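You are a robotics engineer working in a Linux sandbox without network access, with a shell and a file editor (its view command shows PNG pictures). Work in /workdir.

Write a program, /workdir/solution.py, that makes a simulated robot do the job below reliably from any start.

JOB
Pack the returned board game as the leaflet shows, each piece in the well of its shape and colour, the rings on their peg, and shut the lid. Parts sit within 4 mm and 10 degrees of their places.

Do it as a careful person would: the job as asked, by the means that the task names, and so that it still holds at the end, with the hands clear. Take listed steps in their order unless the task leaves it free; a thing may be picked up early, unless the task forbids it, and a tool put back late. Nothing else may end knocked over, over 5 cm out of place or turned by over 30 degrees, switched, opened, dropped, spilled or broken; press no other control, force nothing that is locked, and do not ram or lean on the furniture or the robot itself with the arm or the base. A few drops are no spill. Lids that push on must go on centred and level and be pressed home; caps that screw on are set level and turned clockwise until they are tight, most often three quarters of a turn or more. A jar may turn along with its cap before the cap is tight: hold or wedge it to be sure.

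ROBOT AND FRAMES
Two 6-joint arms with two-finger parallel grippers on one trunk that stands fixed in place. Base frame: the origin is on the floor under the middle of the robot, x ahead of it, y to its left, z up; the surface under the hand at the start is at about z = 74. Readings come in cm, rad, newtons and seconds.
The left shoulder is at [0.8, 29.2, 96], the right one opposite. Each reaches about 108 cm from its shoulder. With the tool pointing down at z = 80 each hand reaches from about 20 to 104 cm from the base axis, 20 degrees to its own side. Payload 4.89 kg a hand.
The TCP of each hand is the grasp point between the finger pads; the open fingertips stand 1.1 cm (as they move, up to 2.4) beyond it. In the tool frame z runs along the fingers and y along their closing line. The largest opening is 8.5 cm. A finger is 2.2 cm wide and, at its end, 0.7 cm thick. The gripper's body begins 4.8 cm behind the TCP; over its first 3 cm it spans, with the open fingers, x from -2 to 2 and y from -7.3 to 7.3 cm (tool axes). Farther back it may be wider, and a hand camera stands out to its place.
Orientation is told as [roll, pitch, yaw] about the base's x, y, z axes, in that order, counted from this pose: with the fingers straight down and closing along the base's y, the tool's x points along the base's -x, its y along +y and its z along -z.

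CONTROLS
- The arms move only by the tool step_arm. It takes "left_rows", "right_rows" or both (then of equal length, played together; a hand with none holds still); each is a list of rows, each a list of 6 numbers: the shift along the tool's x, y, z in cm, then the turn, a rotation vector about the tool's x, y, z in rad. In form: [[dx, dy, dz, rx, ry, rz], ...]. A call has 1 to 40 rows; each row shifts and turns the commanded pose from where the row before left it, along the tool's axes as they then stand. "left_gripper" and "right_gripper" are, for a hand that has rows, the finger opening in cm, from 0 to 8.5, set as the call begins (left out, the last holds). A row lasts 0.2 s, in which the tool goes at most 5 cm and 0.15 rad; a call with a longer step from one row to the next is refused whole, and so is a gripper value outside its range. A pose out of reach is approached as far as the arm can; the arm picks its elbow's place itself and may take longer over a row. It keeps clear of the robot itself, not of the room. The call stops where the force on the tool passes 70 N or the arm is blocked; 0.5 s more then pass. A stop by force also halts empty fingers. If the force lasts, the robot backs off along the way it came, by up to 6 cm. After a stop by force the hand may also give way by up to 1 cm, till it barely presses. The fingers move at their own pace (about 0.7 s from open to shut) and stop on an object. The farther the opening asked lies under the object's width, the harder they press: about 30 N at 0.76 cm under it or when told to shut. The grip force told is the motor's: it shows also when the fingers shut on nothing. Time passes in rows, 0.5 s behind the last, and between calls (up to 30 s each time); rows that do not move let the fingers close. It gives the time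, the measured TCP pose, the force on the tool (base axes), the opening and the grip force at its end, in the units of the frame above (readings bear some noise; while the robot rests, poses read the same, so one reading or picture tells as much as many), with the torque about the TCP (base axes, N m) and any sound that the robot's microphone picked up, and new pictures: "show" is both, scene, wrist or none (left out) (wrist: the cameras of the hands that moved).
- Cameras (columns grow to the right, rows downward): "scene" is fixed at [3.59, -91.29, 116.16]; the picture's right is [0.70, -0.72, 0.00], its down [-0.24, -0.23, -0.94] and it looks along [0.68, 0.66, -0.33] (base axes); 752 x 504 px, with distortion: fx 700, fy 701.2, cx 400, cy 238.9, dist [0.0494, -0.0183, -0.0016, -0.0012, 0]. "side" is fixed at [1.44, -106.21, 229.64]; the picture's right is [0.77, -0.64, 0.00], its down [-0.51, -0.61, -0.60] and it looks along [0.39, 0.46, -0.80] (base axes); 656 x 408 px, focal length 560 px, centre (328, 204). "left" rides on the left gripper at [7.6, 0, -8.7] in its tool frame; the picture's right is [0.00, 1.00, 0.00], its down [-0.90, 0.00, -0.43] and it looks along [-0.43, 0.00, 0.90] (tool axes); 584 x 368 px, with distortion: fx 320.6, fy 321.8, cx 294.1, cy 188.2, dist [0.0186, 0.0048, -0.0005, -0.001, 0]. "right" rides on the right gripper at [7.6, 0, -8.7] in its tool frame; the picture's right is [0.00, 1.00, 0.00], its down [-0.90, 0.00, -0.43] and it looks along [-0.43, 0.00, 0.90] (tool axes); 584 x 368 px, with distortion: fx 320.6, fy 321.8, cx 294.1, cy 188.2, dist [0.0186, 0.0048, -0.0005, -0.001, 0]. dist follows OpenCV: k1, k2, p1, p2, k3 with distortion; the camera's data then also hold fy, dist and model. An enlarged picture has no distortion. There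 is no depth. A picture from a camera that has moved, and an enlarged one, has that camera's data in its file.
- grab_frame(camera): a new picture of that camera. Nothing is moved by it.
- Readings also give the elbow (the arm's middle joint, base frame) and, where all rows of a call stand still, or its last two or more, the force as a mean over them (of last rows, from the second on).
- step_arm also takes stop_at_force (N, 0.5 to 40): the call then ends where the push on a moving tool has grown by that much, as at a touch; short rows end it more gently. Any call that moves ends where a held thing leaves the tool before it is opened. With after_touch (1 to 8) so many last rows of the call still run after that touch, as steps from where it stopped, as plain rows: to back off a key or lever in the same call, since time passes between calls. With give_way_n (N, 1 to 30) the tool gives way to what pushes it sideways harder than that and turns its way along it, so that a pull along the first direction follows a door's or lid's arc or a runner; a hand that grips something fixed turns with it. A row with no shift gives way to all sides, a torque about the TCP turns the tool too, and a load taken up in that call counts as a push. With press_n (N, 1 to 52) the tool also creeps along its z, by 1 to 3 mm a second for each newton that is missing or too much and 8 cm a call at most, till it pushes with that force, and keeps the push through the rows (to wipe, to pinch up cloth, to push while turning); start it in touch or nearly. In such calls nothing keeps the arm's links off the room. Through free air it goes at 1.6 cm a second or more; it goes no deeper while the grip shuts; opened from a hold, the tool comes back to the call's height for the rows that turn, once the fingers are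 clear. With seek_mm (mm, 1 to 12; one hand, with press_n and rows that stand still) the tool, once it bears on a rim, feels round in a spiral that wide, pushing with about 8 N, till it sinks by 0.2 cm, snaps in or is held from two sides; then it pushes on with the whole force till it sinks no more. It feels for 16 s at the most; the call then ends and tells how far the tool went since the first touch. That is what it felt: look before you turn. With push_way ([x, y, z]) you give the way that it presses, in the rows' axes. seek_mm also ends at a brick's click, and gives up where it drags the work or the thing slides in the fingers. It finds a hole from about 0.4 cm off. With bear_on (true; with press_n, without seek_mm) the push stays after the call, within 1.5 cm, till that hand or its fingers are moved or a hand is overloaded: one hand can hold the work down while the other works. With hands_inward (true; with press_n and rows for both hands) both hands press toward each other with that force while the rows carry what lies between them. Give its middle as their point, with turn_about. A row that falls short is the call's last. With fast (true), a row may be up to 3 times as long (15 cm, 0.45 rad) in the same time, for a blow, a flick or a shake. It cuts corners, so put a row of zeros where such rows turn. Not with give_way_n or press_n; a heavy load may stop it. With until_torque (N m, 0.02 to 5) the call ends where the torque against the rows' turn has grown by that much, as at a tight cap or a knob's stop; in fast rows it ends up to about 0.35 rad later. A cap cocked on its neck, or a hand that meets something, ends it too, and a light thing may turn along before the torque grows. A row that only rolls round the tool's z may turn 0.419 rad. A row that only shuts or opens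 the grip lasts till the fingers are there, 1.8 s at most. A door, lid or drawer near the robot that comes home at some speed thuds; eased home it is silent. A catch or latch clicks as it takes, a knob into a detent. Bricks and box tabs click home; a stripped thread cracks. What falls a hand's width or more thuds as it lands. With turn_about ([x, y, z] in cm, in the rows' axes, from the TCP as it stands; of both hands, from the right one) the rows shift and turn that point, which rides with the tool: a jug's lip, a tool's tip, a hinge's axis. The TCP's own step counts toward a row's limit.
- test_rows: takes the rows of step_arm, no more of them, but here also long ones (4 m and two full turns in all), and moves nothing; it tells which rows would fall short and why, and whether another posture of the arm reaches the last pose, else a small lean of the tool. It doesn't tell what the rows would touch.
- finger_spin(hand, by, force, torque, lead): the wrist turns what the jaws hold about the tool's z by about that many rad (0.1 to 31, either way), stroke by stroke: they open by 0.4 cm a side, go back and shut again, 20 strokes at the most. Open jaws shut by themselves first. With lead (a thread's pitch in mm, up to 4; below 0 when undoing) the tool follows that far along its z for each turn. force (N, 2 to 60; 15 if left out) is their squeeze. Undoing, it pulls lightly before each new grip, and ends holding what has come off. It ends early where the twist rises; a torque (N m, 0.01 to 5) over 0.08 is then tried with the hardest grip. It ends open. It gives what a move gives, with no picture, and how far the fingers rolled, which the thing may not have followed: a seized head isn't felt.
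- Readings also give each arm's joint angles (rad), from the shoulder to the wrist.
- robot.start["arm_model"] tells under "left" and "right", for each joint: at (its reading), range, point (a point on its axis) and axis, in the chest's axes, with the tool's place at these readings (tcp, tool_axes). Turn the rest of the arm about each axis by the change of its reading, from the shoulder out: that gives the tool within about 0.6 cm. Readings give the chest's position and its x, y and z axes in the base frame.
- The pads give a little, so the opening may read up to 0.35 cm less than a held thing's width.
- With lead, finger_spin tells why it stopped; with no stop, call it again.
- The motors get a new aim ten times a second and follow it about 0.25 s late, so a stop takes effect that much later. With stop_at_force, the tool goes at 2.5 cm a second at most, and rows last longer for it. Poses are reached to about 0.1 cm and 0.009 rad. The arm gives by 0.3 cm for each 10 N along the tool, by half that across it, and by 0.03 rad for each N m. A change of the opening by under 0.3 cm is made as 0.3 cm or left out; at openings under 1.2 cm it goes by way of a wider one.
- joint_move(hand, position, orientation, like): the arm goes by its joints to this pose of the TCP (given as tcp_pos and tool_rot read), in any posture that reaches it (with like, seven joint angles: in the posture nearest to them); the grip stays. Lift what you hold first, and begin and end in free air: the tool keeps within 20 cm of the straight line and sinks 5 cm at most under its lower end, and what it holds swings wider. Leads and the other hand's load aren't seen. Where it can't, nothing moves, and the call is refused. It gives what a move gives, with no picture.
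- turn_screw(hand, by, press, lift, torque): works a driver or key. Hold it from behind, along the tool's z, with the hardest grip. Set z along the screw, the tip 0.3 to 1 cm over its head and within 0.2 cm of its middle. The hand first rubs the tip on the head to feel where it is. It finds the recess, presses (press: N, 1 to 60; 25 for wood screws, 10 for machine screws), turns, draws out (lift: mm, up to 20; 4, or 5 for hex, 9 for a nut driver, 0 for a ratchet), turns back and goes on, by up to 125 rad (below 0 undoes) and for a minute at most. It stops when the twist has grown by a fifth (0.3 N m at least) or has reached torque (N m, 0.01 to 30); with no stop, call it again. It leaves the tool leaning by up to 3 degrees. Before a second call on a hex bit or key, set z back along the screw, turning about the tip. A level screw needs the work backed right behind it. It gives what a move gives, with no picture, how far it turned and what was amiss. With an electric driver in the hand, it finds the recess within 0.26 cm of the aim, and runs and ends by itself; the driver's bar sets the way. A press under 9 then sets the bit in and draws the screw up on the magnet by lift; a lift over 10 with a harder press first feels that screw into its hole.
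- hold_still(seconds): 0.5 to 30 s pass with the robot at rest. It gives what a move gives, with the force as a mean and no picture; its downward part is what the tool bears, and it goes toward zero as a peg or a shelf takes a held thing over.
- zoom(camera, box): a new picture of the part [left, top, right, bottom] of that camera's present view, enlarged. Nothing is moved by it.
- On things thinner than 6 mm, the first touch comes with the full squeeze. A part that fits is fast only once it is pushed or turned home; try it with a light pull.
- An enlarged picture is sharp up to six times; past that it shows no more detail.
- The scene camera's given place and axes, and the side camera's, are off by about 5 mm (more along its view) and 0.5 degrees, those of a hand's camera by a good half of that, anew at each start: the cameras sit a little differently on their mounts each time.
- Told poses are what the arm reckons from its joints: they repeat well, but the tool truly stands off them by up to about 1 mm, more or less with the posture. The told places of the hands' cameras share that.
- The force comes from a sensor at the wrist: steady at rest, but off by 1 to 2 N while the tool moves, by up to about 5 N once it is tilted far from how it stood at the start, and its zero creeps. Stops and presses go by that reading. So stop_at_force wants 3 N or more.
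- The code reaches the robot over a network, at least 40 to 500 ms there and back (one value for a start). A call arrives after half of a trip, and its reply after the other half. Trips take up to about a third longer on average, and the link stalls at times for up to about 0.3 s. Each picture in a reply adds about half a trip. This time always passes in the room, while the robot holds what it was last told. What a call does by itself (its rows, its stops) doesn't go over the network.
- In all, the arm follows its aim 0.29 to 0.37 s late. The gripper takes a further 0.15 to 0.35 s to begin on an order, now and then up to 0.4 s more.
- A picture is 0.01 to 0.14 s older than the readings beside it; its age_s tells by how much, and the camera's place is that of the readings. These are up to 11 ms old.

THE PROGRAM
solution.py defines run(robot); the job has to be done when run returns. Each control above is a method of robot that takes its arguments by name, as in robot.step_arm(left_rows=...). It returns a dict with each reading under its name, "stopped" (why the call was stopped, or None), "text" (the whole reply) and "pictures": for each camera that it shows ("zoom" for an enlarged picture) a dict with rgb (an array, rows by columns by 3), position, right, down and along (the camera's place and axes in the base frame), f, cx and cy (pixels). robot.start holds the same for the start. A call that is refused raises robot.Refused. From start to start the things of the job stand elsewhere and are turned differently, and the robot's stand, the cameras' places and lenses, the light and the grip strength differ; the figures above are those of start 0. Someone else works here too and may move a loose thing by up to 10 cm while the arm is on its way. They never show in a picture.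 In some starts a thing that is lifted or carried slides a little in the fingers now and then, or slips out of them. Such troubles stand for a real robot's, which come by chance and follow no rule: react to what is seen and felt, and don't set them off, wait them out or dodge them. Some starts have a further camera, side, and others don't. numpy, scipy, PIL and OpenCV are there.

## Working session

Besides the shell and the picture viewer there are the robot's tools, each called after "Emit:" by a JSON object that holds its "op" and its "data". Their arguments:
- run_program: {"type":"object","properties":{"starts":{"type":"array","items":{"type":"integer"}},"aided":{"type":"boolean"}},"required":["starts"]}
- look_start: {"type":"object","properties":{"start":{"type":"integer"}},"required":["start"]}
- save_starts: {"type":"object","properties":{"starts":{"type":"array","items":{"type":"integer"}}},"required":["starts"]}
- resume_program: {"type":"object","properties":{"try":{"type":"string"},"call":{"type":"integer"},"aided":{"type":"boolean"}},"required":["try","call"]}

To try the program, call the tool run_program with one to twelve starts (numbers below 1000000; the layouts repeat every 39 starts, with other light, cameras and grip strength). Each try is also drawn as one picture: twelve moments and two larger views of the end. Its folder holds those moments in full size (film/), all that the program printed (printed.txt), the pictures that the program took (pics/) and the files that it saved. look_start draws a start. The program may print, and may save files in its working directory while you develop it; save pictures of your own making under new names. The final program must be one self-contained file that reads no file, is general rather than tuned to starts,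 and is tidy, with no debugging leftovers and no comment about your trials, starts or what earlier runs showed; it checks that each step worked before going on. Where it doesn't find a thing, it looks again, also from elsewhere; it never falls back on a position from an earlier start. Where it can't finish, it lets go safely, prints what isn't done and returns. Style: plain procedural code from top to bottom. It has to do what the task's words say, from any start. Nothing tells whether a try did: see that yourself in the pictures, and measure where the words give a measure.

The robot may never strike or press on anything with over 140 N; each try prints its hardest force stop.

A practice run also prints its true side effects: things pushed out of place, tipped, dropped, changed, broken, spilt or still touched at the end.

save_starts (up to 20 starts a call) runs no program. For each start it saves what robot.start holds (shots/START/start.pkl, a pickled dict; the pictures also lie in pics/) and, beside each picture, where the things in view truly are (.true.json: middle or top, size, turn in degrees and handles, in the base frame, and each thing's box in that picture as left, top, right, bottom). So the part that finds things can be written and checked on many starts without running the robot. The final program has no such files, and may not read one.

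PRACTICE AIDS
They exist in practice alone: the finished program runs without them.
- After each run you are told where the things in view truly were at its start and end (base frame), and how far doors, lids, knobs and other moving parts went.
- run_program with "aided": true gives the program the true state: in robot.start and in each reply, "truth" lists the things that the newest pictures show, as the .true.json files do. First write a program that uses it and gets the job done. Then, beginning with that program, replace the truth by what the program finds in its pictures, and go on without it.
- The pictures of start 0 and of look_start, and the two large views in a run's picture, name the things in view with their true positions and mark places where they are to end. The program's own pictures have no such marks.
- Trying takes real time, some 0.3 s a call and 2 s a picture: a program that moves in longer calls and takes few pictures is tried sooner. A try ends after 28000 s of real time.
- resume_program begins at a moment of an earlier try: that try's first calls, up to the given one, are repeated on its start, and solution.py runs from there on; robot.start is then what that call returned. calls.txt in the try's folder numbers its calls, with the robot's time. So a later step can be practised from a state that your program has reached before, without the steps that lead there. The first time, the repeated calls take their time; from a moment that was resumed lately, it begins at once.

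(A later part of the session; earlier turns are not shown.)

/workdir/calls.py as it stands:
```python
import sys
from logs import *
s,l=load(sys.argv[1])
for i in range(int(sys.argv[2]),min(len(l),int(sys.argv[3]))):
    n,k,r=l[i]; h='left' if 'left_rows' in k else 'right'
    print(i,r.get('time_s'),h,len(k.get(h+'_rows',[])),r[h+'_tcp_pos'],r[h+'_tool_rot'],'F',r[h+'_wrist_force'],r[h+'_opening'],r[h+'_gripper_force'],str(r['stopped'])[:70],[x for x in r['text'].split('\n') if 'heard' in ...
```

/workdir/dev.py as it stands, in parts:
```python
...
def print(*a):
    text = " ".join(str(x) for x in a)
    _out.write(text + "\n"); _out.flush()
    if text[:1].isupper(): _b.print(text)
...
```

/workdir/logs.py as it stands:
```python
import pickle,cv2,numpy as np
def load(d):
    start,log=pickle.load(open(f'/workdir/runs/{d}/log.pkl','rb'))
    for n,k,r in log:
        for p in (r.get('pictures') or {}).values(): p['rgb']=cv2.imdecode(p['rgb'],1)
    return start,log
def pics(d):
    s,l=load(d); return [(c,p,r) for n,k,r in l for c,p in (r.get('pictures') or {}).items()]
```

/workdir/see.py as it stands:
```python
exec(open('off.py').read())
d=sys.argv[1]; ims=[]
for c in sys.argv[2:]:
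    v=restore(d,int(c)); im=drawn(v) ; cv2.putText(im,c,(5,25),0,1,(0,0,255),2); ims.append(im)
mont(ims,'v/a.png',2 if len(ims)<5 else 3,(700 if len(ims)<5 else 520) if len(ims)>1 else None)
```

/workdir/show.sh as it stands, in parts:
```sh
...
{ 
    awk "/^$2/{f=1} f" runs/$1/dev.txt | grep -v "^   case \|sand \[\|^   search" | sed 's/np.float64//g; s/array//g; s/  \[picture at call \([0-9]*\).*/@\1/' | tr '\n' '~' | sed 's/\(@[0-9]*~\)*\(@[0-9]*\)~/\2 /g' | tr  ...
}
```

```bash
cd /workdir && export OMP_NUM_THREADS=1; python3 calls.py 024_start42 858 896 | cut -c1-220; grep -n "picture at call \(8[4-9]\|90\)" runs/024_start42/dev.txt | tr '\n' ' '; python3 see.py 024_start42 646 853 874 888
```

```text
858 2542.9 right 17 [84.05, -16.8, 83.65] [0.556, 0.004, -1.752] F [-1.9, -0.2, -0.8] 3.6 0.1 None []
859 2543.8 right 1 [84.05, -16.8, 83.64] [0.556, 0.004, -1.752] F [-2.0, -0.1, -0.6] 3.6 0.1 None []
860 2545.2 right 3 [84.03, -16.8, 83.64] [0.56, 0.023, -1.777] F [-1.9, 0.1, -0.8] 3.6 0.1 None []
861 2547.7 right 8 [84.05, -16.82, 80.31] [0.56, 0.023, -1.777] F [-1.5, 0.5, -0.3] 3.6 0.1 stopped in row 8 (right hand): the force on the tool changed by as muc []
862 2549.3 right 5 [84.05, -16.82, 80.31] [0.56, 0.023, -1.777] F [-1.5, 0.5, -0.3] 3.6 0.1 None []
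863 2550.8 right 4 [84.07, -16.85, 83.59] [0.56, 0.023, -1.777] F [-1.4, -0.3, -1.2] 3.6 0.0 None []
864 2554.3 right 13 [81.98, -19.8, 88.43] [-0.002, 0.562, -2.36] F [-0.5, -0.5, 0.4] 8.51 0.1 None []
865 2555.2 right 1 [81.97, -19.78, 88.41] [-0.002, 0.562, -2.36] F [-0.6, -0.4, 0.5] 8.51 0.2 None []
866 2558.9 right 15 [85.35, -13.89, 89.0] [0.009, -0.002, -1.574] F [-0.5, -0.2, 0.2] 8.51 0.1 None []
867 2559.8 right 1 [85.35, -13.9, 89.02] [0.009, 0.0, -1.574] F [-0.3, -0.3, 0.0] 8.51 0.1 None []
868 2563.4 right 14 [80.4, -23.78, 86.0] [0.503, 0.77, -1.36] F [0.5, -0.3, 0.6] 8.51 0.1 None []
869 2564.2 right 1 [80.4, -23.77, 86.0] [0.501, 0.77, -1.36] F [0.6, 0.2, 0.5] 8.51 0.0 None []
870 2575.0 right 40 [85.2, -22.26, 94.96] [-0.01, -0.03, 1.475] F [-1.4, 0.1, -0.1] 8.51 0.0 None []
871 2576.8 right 6 [85.37, -22.27, 95.27] [0.0, 0.002, 1.571] F [-0.8, 0.0, 0.0] 8.51 0.1 None []
872 2577.7 right 1 [85.37, -22.27, 95.27] [0.0, 0.002, 1.571] F [-1.1, 0.3, -0.2] 8.51 0.1 None []
873 2585.4 right 35 [78.53, -19.56, 86.88] [0.566, 0.0, -0.784] F [-0.9, -0.3, 0.6] 8.51 0.1 None []
874 2586.3 right 1 [78.53, -19.56, 86.89] [0.566, 0.0, -0.784] F [-0.8, 0.1, 0.6] 8.51 0.0 None []
875 2606.3 right 27 [39.93, -51.94, 106.06] [-0.002, -0.002, -0.398] F [-1.2, 0.5, 0.1] 8.51 0.1 None []
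876 2615.2 left 40 [84.78, -15.42, 85.67] [0.534, 0.682, -2.386] F [-1.1, 0.9, 1.3] 0.0 28.9 None []
877 2616.7 left 4 [85.29, -16.3, 85.41] [0.515, 0.705, -2.424] F [-1.4, 0.4, 1.3] 0.0 29.3 None []
878 2619.3 left 10 [85.38, -16.24, 80.89] [0.517, 0.714, -2.423] F [-1.3, -0.2, 0.9] 0.0 29.6 None []
879 2622.0 left 10 [85.26, -16.26, 79.44] [0.527, 0.705, -2.415] F [-1.3, -0.4, 1.3] 0.0 29.7 None []
880 2624.7 left 15 [84.66, -16.47, 79.59] [0.527, 0.707, -2.416] F [-0.2, 2.0, 2.2] 0.0 29.1 stopped in row 11 (left hand): the force on the tool changed by as muc []
881 2626.8 left 7 [84.59, -16.56, 85.41] [0.527, 0.705, -2.416] F [-1.3, -0.2, 1.3] 0.0 29.1 None []
882 2629.7 left 10 [77.97, -16.5, 87.01] [-0.009, 0.799, 3.135] F [-1.2, 0.2, 0.9] 8.51 0.1 None []
883 2630.8 left 1 [77.97, -16.5, 87.0] [-0.009, 0.799, 3.135] F [-1.2, 0.4, 0.8] 8.51 0.0 None []
884 2634.3 left 14 [82.05, -14.66, 88.72] [0.288, 0.281, -2.321] F [-0.7, -0.4, -0.1] 8.51 0.0 None []
885 2635.2 left 1 [82.05, -14.66, 88.73] [0.288, 0.281, -2.321] F [-0.8, -0.4, 0.0] 8.51 0.2 None []
886 2643.9 left 40 [39.92, 51.96, 105.7] [-0.005, 0.004, 0.398] F [-0.4, -0.2, 0.2] 8.51 0.1 None []
887 2652.6 right 40 [81.52, -20.58, 95.32] [-0.295, 0.279, 2.313] F [-2.2, -0.7, -0.7] 8.51 0.0 None []
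888 2653.5 right 1 [81.52, -20.58, 95.33] [-0.295, 0.279, 2.313] F [-2.3, -0.7, -1.1] 8.51 0.0 None []
889 2666.9 right 35 [79.68, -24.17, 93.89] [0.396, 0.0, 0.005] F [-0.3, 0.0, 1.1] 8.51 0.0 None []
890 2667.8 right 1 [79.68, -24.16, 93.89] [0.396, 0.0, 0.005] F [-0.4, -0.2, 1.1] 8.51 0.1 None []
891 2674.1 right 28 [71.05, -15.14, 90.22] [-0.838, 0.356, 1.405] F [-2.4, -0.2, -1.5] 8.51 0.1 None []
892 2674.9 right 1 [71.06, -15.14, 90.24] [-0.838, 0.356, 1.405] F [-2.3, -0.1, -1.6] 8.51 0.1 None []
893 2690.8 right 14 [72.3, -9.03, 98.36] [0.002, 0.564, 2.358] F [-2.1, -0.1, -1.4] 8.51 0.0 None []
894 2691.6 right 1 [72.3, -9.05, 98.37] [0.002, 0.564, 2.358] F [-1.9, 0.0, -1.2] 8.51 0.1 None []
895 2695.3 right 15 [76.25, -18.73, 98.25] [-0.002, -0.002, 1.571] F [-1.1, -0.2, 0.2] 8.51 0.1 None []
56:  [picture at call 84, t 239.7] 61:  [picture at call 90, t 250.1] 690:  [picture at call 842, t 2466.1] 695:  [picture at call 845, t 2483.6] 696:  [picture at call 847, t 2491.9] 700:  [picture at call 849, t 2499.0] 701:  [picture at call 851, t 2503.3] 702:  [picture at call 853, t 2508.5] 707:  [picture at call 855, t 2522.9] 708:  [picture at call 857, t 2532.3] 713:  [picture at call 859, t 2543.8] 717:  [picture at call 865, t 2555.2] 718:  [picture at call 867, t 2559.8] 719:  [picture at call 869, t 2564.2] 724:  [picture at call 872, t 2577.7] 725:  [picture at call 874, t 2586.3] 731:  [picture at call 883, t 2630.8] 732:  [picture at call 885, t 2635.2] 733:  [picture at call 888, t 2653.5] 738:  [picture at call 890, t 2667.8] 739:  [picture at call 892, t 2674.9] 744:  [picture at call 894, t 2691.6] 745:  [picture at call 896, t 2696.2] 746:  [picture at call 899, t 2707.6] 754:  [picture at call 901, t 2714.5] 755:  [picture at call 903, t 2722.9] 756:  [picture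 at call 905, t 2727.1] 762:  [picture at call 907, t 2735.2] 
```

View /workdir/v/a.png

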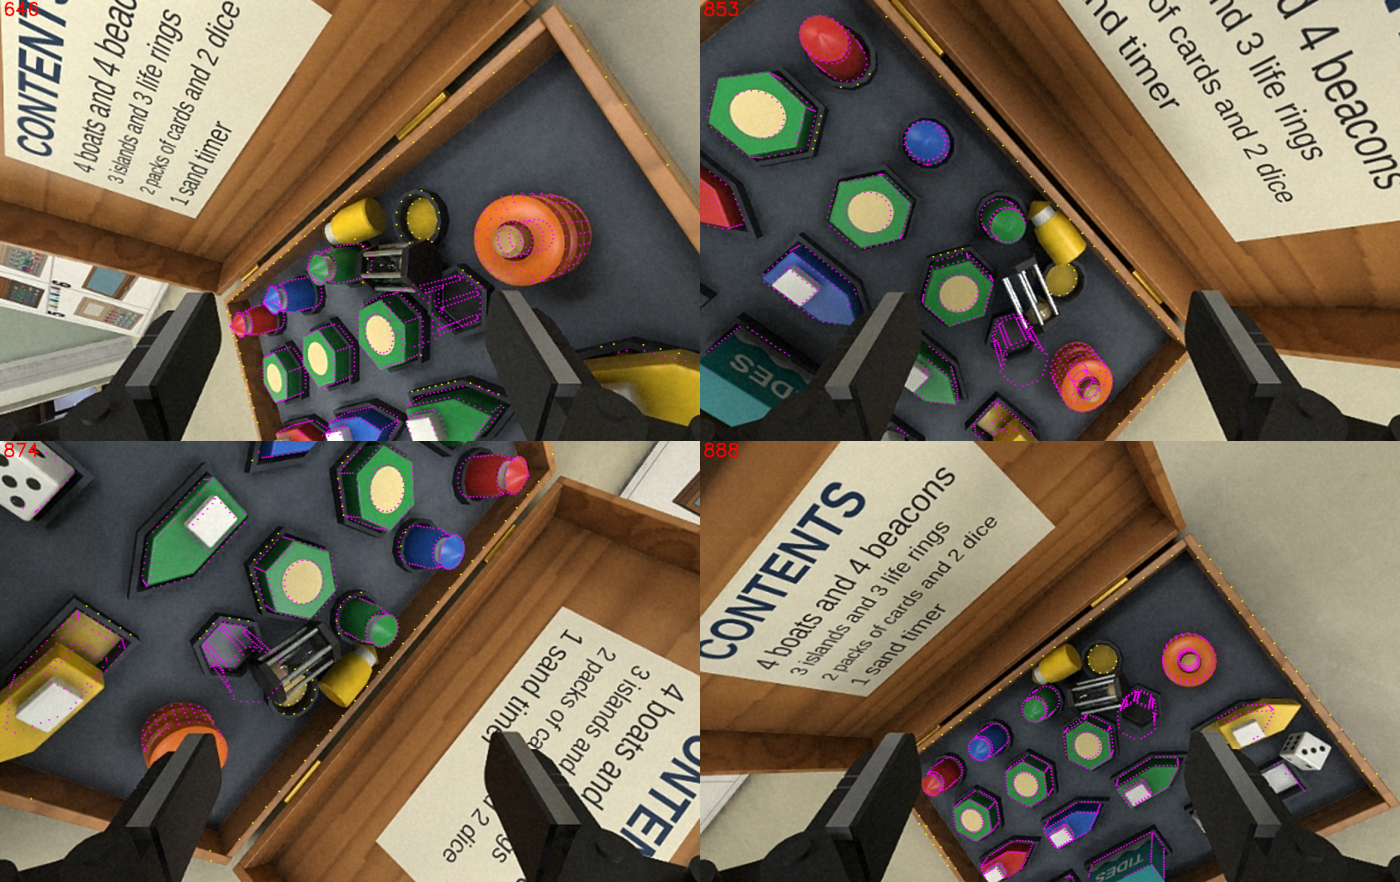

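```bash
cd /workdir && export OMP_NUM_THREADS=1; awk '/^black sand/{f=1} /^yellow beacon/{f=0} f' runs/024_start42/dev.txt | sed 's/np.float64//g; s/array//g; s/  \[picture at call \([0-9]*\).*/@\1/' | awk '/^   case/{ gsub(/[][]/," "); if ($4*$4+$5*$5>0.05) print "  CASE",$0; next} {print}' | tr '\n' '~' | sed 's/\(@[0-9]*~\)*\(@[0-9]*\)~/\2 /g' | tr '~' '\n' | grep -v "   load\|entry\| fit " | cut -c1-130
```

```text
black sand timer 640.3
   take right [61.  -4.9] 0.58 0.04 0.01 0 1.0
   down stopped in row 11 [ 0.04 -0.01  0.01]
@245    seated 0.84 [0.07 0.02 0.  ] sand timer
orange ring 674.2
   take right [ 81.3 -41.1] 0.96 0.04 0.01 8 0.5
   TESTDROP
The orange ring slipped out of the fingers.
   at [ 75.8 -24.2  80.3] [11.  -1.3  6.3] 695.0
@264    examine ring orange 4 1.05 [10.9  1.1  1.1] 2
@268    examine ring orange 6 1.03 [10.9  1.1  1.1] 0
   take right [72.7 18.7] 0.91 0.05 0.0 16 1.4
   down stopped in row 3  [0.02 0.02 0.71]
@289    seated 0.78 [ 0.04 -0.17  0.  ] ring
orange ring 782.9
   take right [76.4 26.3] 0.93 0.04 0.01 23 1.9
   down stopped in row 4  [ 0.08 -0.02  0.66]
@310    seated 0.47 [ 0.02 -0.11  0.01] ring
@316    examine ring orange 4 0.69 [11.6  4.   2.9] 3
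@321    examine ring orange 6 0.69 [11.6  4.1  2.8] 3
   no plan [(([ 78., -24.]), (1.03))]
@327    examine ring orange 3 0.93 [10.8  0.9  1.1] 2
@331    examine ring orange 5 0.94 [10.7  0.9  1. ] 1
   take left [ 77.9 -24.1] 0.94 0.08 0.01 40 11.2
  <call 340: stopped in row 7 (left hand): the held thing left the tool; the commanded pose is now the >
The orange ring slipped out of the fingers.
   at [ 73.  -24.3  80. ] [11.2 -4.   6. ] 929.4
@353   CASE    case 169 0.73  -1.49  0.    0.28
   examine ring orange 4 0.91 [9.4 1.1 1. ] 2
@359    examine ring orange 6 0.95 [9.5 1.1 1.1] 1
   no plan [(([ 76., -23.]), (0.95))]
   dig 3.52 1.0
   take right [ 76.3 -22.8] 0.95 0.11 0.01 8 10.4
   short True [ 0.05 -0.03 -0.  ] 0.35
   relayed [74. 12. 74.] 1.0
   take right [74. 12.] 0.86 0.25 0.01 8 2.4
   down stopped in row 3  [ 0.01 -0.    0.98]
@394    seated 0.78 [-0.14 -0.1   0.  ] ring
green island 1096.0
   take right [64.7 16.8] 0.97 0.01 0.0 0 0.8
   down stopped in row 11 [-0.01  0.01 -0.02]
@412    seated 1.04 [-0.01 -0.01 -0.  ] island
green island 1132.6
   take right [ 88.4 -40.4] 0.96 0.12 0.0 0 0.9
   down stopped in row 10 [-0.08 -0.    0.01]
@433    seated 1.02 [-0.07 -0.01 -0.  ] island
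green island 1174.5
   take left [90.1 26.6] 0.92 0.16 0.02 16 1.5
   down stopped in row 7  [0.08 0.02 0.65]
   down stopped in row 7  [0.06 0.   0.64]
   down stopped in row 7  [-0.05 -0.07  0.63]
   down stopped in row 6  [ 0.08 -0.06  0.66]
   down stopped in row 8  [-0.03  0.1   0.34]
@488    seated 0.95 [-0.09 -0.01 -0.01] island
red beacon 1273.0
   take right [ 85.4 -54.3] 0.72 0.06 0.04 0 1.2
   TESTDROP
The red beacon slipped out of the fingers.
   at [87.4 -2.6 80.5] [-11.8  10.1   6.5] 1308.7
@510    examine beacon red 4 0.67 [-11.9   7.5   2.7] 0
@514    examine beacon red 6 0.68 [-11.9   7.5   2.8] 0
blue beacon 1354.5
   take left [80.7 44.6] 0.76 0.02 0.07 16 1.4
   TESTDROP
The blue beacon slipped out of the fingers.
   at [ 81.8 -10.4  80.4] [-3.5  5.4  6.4] 1391.3
@535    examine beacon blue 4 0.88 [-2.6  6.2  2.7] 0
@541    examine beacon blue 6 0.85 [-2.6  6.3  2.7] 1
   take right [ 82.6 -11.3] 0.85 0.13 0.01 16 0.7
   down stopped in row 11 [ 0.02 -0.02  0.03]
@559    seated 0.98 [ 0.   -0.02  0.  ] beacon
green beacon 1499.4
   take right [ 64.  -53.8] 0.63 0.08 0.05 0 1.1
   down stopped in row 6  [0.02 0.05 0.81]
   down stopped in row 6  [ 0.09 -0.08  0.72]
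   down stopped in row 6  [0.07 0.08 0.59]
   down stopped in row 10 [-0.11  0.01  0.11]
@612    seated 0.79 [-0.05  0.03  0.01] beacon
black sand timer 3080.9
   take right [ 80.4 -20.1] 0.71 0.03 0.01 41 6.8
   relayed [67. 10. 76.] -0.1
@1040    sand [12.3  4.1]
   examine sand timer black 3 0.53 [-24.1 -10.8   1.2] 90
@1042 CRASH budget
Took 3382 s real, 1044 calls
```

```bash
cd /workdir && export OMP_NUM_THREADS=1; python3 calls.py 024_start42 332 346 | cut -c1-220; python3 - <<'E'
from logs import *
s,log=load('024_start42')
for i in (338,339,340): print(i,log[i][2]['text'][:900],'\n', np.round(log[i][1].get('left_rows'),2))
E
P=$(grep -o "picture at call 3[34][0-9]" runs/024_start42/dev.txt | awk '{print $4}' | tr '\n' ' '); echo $P; python3 see.py 024_start42 $(echo $P | cut -d' ' -f1-4)
```

```text
332 906.6 right 29 [39.8, -51.82, 105.85] [0.001, -0.007, -0.41] F [0.5, 0.5, 0.1] 8.51 0.2 None []
333 915.3 left 40 [68.56, -16.97, 85.23] [0.232, 0.592, -2.721] F [-1.1, -0.3, 0.2] 4.0 0.0 None []
334 918.1 left 11 [71.7, -24.21, 82.97] [-0.01, 0.698, -3.14] F [-1.2, -0.3, 0.5] 4.0 0.1 None []
335 919.0 left 1 [71.7, -24.21, 82.98] [-0.009, 0.698, -3.14] F [-0.8, -0.2, 0.3] 4.0 0.0 None []
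336 920.4 left 3 [71.7, -24.22, 82.98] [-0.016, 0.705, -3.135] F [-1.5, 0.8, 0.2] 4.0 0.1 None []
337 923.7 left 13 [76.03, -24.27, 78.46] [-0.009, 0.71, -3.138] F [-1.4, 0.2, 0.2] 4.0 0.0 None []
338 925.5 left 6 [77.27, -24.13, 77.2] [-0.009, 0.71, -3.138] F [-1.4, 0.1, 0.3] 4.0 0.0 None []
339 927.6 left 5 [77.23, -24.16, 77.2] [-0.007, 0.71, -3.129] F [-1.3, 0.3, 0.3] 3.4 18.9 None []
340 929.4 left 9 [72.22, -24.31, 82.64] [-0.004, 0.707, -3.133] F [-1.1, -0.2, 0.5] 2.92 0.1 stopped in row 7 (left hand): the held thing left the tool; the comman []
341 931.4 left 5 [72.23, -24.28, 82.63] [-0.007, 0.705, -3.134] F [-1.0, 0.0, -0.1] 3.44 0.1 None []
342 932.7 left 3 [72.22, -24.26, 82.95] [-0.007, 0.705, -3.134] F [-1.4, 0.0, 0.6] 3.44 0.0 None []
343 937.2 right 0 [39.81, -51.81, 105.84] [0.002, -0.005, -0.401] F [0.1, -0.2, -0.3] 8.51 0.0 None []
344 938.1 left 1 [72.22, -24.26, 82.95] [-0.007, 0.705, -3.134] F [-1.1, 0.1, 0.3] 3.44 0.1 None []
345 942.1 left 14 [65.0, -27.31, 86.1] [0.38, 0.833, -2.184] F [-1.2, -0.2, 0.4] 8.51 0.1 None []
338 time_s: 925.5
left_tcp_pos: [77.27, -24.13, 77.2]
left_tool_rot: [-0.009, 0.71, -3.138]
left_wrist_force: [-1.4, 0.1, 0.3]
left_moment: [-0.01, -0.14, 0.07]
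left_opening: 4.0
left_gripper_force: 0.0
left_joint angles: [0.719, 1.33, 0.0, 0.661, 2.559, 2.023, -2.55]
left_elbow: [36.58, 14.3, 106.2]
right_tcp_pos: [39.8, -51.81, 105.85]
right_tool_rot: [0.001, -0.007, -0.41]
right_wrist_force: [0.2, 0.1, -0.2]
right_moment: [-0.01, 0.06, 0.01]
right_opening: 8.51
right_gripper_force: 0.1
right_joint angles: [-0.675, -0.398, 0.0, 2.101, 1.709, 1.569, -0.265]
right_elbow: [-6.39, -31.2, 135.21]
left joints allow a turn about the tool's z of: [0.524, -5.585]
chest position: [0.0, -0.02, 96.01]
chest axes: [[1.0, 0.0, 0.0], [0.0, 1.0, 0.0], [0.0, 0.0, 1.0]] 
 [[ 0.02 -0.01  0.29  0.   -0.   -0.  ]
 [ 0.02 -0.01  0.29  0.   -0.   -0.  ]
 [ 0.02 -0.01  0.29  0.   -0.   -0.  ]
 [ 0.02 -0.01  0.29  0.   -0.   -0.  ]
 [ 0.02 -0.01  0.29  0.   -0.   -0.  ]
 [ 0.02 -0.01  0.29  0.   -0.   -0.  ]]
339 time_s: 927.6
left_tcp_pos: [77.23, -24.16, 77.2]
left_tool_rot: [-0.007, 0.71, -3.129]
left_wrist_force: [-1.3, 0.3, 0.3]
left_mean force: [-1.68, 0.23, 0.4]
left_moment: [-0.03, -0.13, 0.03]
left_opening: 3.4
left_gripper_force: 18.9
left_joint angles: [0.721, 1.33, 0.0, 0.658, 2.553, 2.026, -2.541]
left_elbow: [36.61, 14.2, 106.09]
right_tcp_pos: [39.81, -51.81, 105.85]
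right_tool_rot: [0.001, -0.007, -0.41]
right_wrist_force: [0.0, 0.2, -0.5]
right_mean force: [0.12, 0.01, -0.36]
right_moment: [-0.01, 0.03, 0.01]
right_opening: 8.51
right_gripper_force: 0.0
right_joint angles: [-0.675, -0.398, 0.0, 2.101, 1.709, 1.569, -0.265]
right_elbow: [-6.39, -31.2, 135.21]
left joints allow a turn about the tool's z of: [0.524, -5.585]
chest position: [0.0, -0.02, 96.01]
chest axes: [[1.0, 0.0, 0.0], [0.0, 1.0, 0.0], [0.0, 0.0, 1.0]] 
 [[ 0.  0.  0.  0. -0. -0.]
 [ 0.  0.  0.  0. -0. -0.]
 [ 0.  0.  0.  0. -0. -0.]
 [ 0.  0.  0.  0. -0. -0.]
 [ 0.  0.  0.  0. -0. -0.]]
340 time_s: 929.4
left_tcp_pos: [72.22, -24.31, 82.64]
left_tool_rot: [-0.004, 0.707, -3.133]
left_wrist_force: [-1.1, -0.2, 0.5]
left_moment: [0.05, -0.08, 0.11]
left_opening: 2.92
left_gripper_force: 0.1
left_joint angles: [0.761, 1.152, 0.0, 0.881, 2.581, 2.042, -2.506]
left_elbow: [33.71, 14.71, 113.3]
right_tcp_pos: [39.8, -51.82, 105.85]
right_tool_rot: [0.002, -0.005, -0.401]
right_wrist_force: [-0.1, 0.2, 0.1]
right_moment: [-0.01, 0.02, 0.01]
right_opening: 8.51
right_gripper_force: 0.0
right_joint angles: [-0.675, -0.398, 0.0, 2.101, 1.709, 1.569, -0.274]
right_elbow: [-6.39, -31.2, 135.21]
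left joints allow a turn about the tool's z of: [0.524, -5.411]
chest position: [-0.01, -0.02, 96.01]
chest axes: [[1.0, 0.0, 0.0001], [0.0, 1.0, 0.0], [-0.0001, 0.0, 1.0]]
stopped in row 7 (left hand): the held thing left the tool; the commanded pose is now the measured one 
 [[-0.02 -0.   -0.3  -0.   -0.    0.  ]
 [-0.05 -0.   -0.87 -0.   -0.    0.  ]
 [-0.07 -0.   -1.3  -0.   -0.    0.  ]
 [-0.08 -0.   -1.53 -0.   -0.    0.  ]
 [-0.08 -0.   -1.53 -0.   -0.    0.  ]
 [-0.07 -0.   -1.3  -0.   -0.    0.  ]
 [-0.05  0.   -0.87 -0.   -0.    0.  ]
 [-0.02  0.   -0.3  -0.   -0.    0.  ]
 [ 0.    0.    0.    0.   -0.    0.  ]]
331 335 344 346
```

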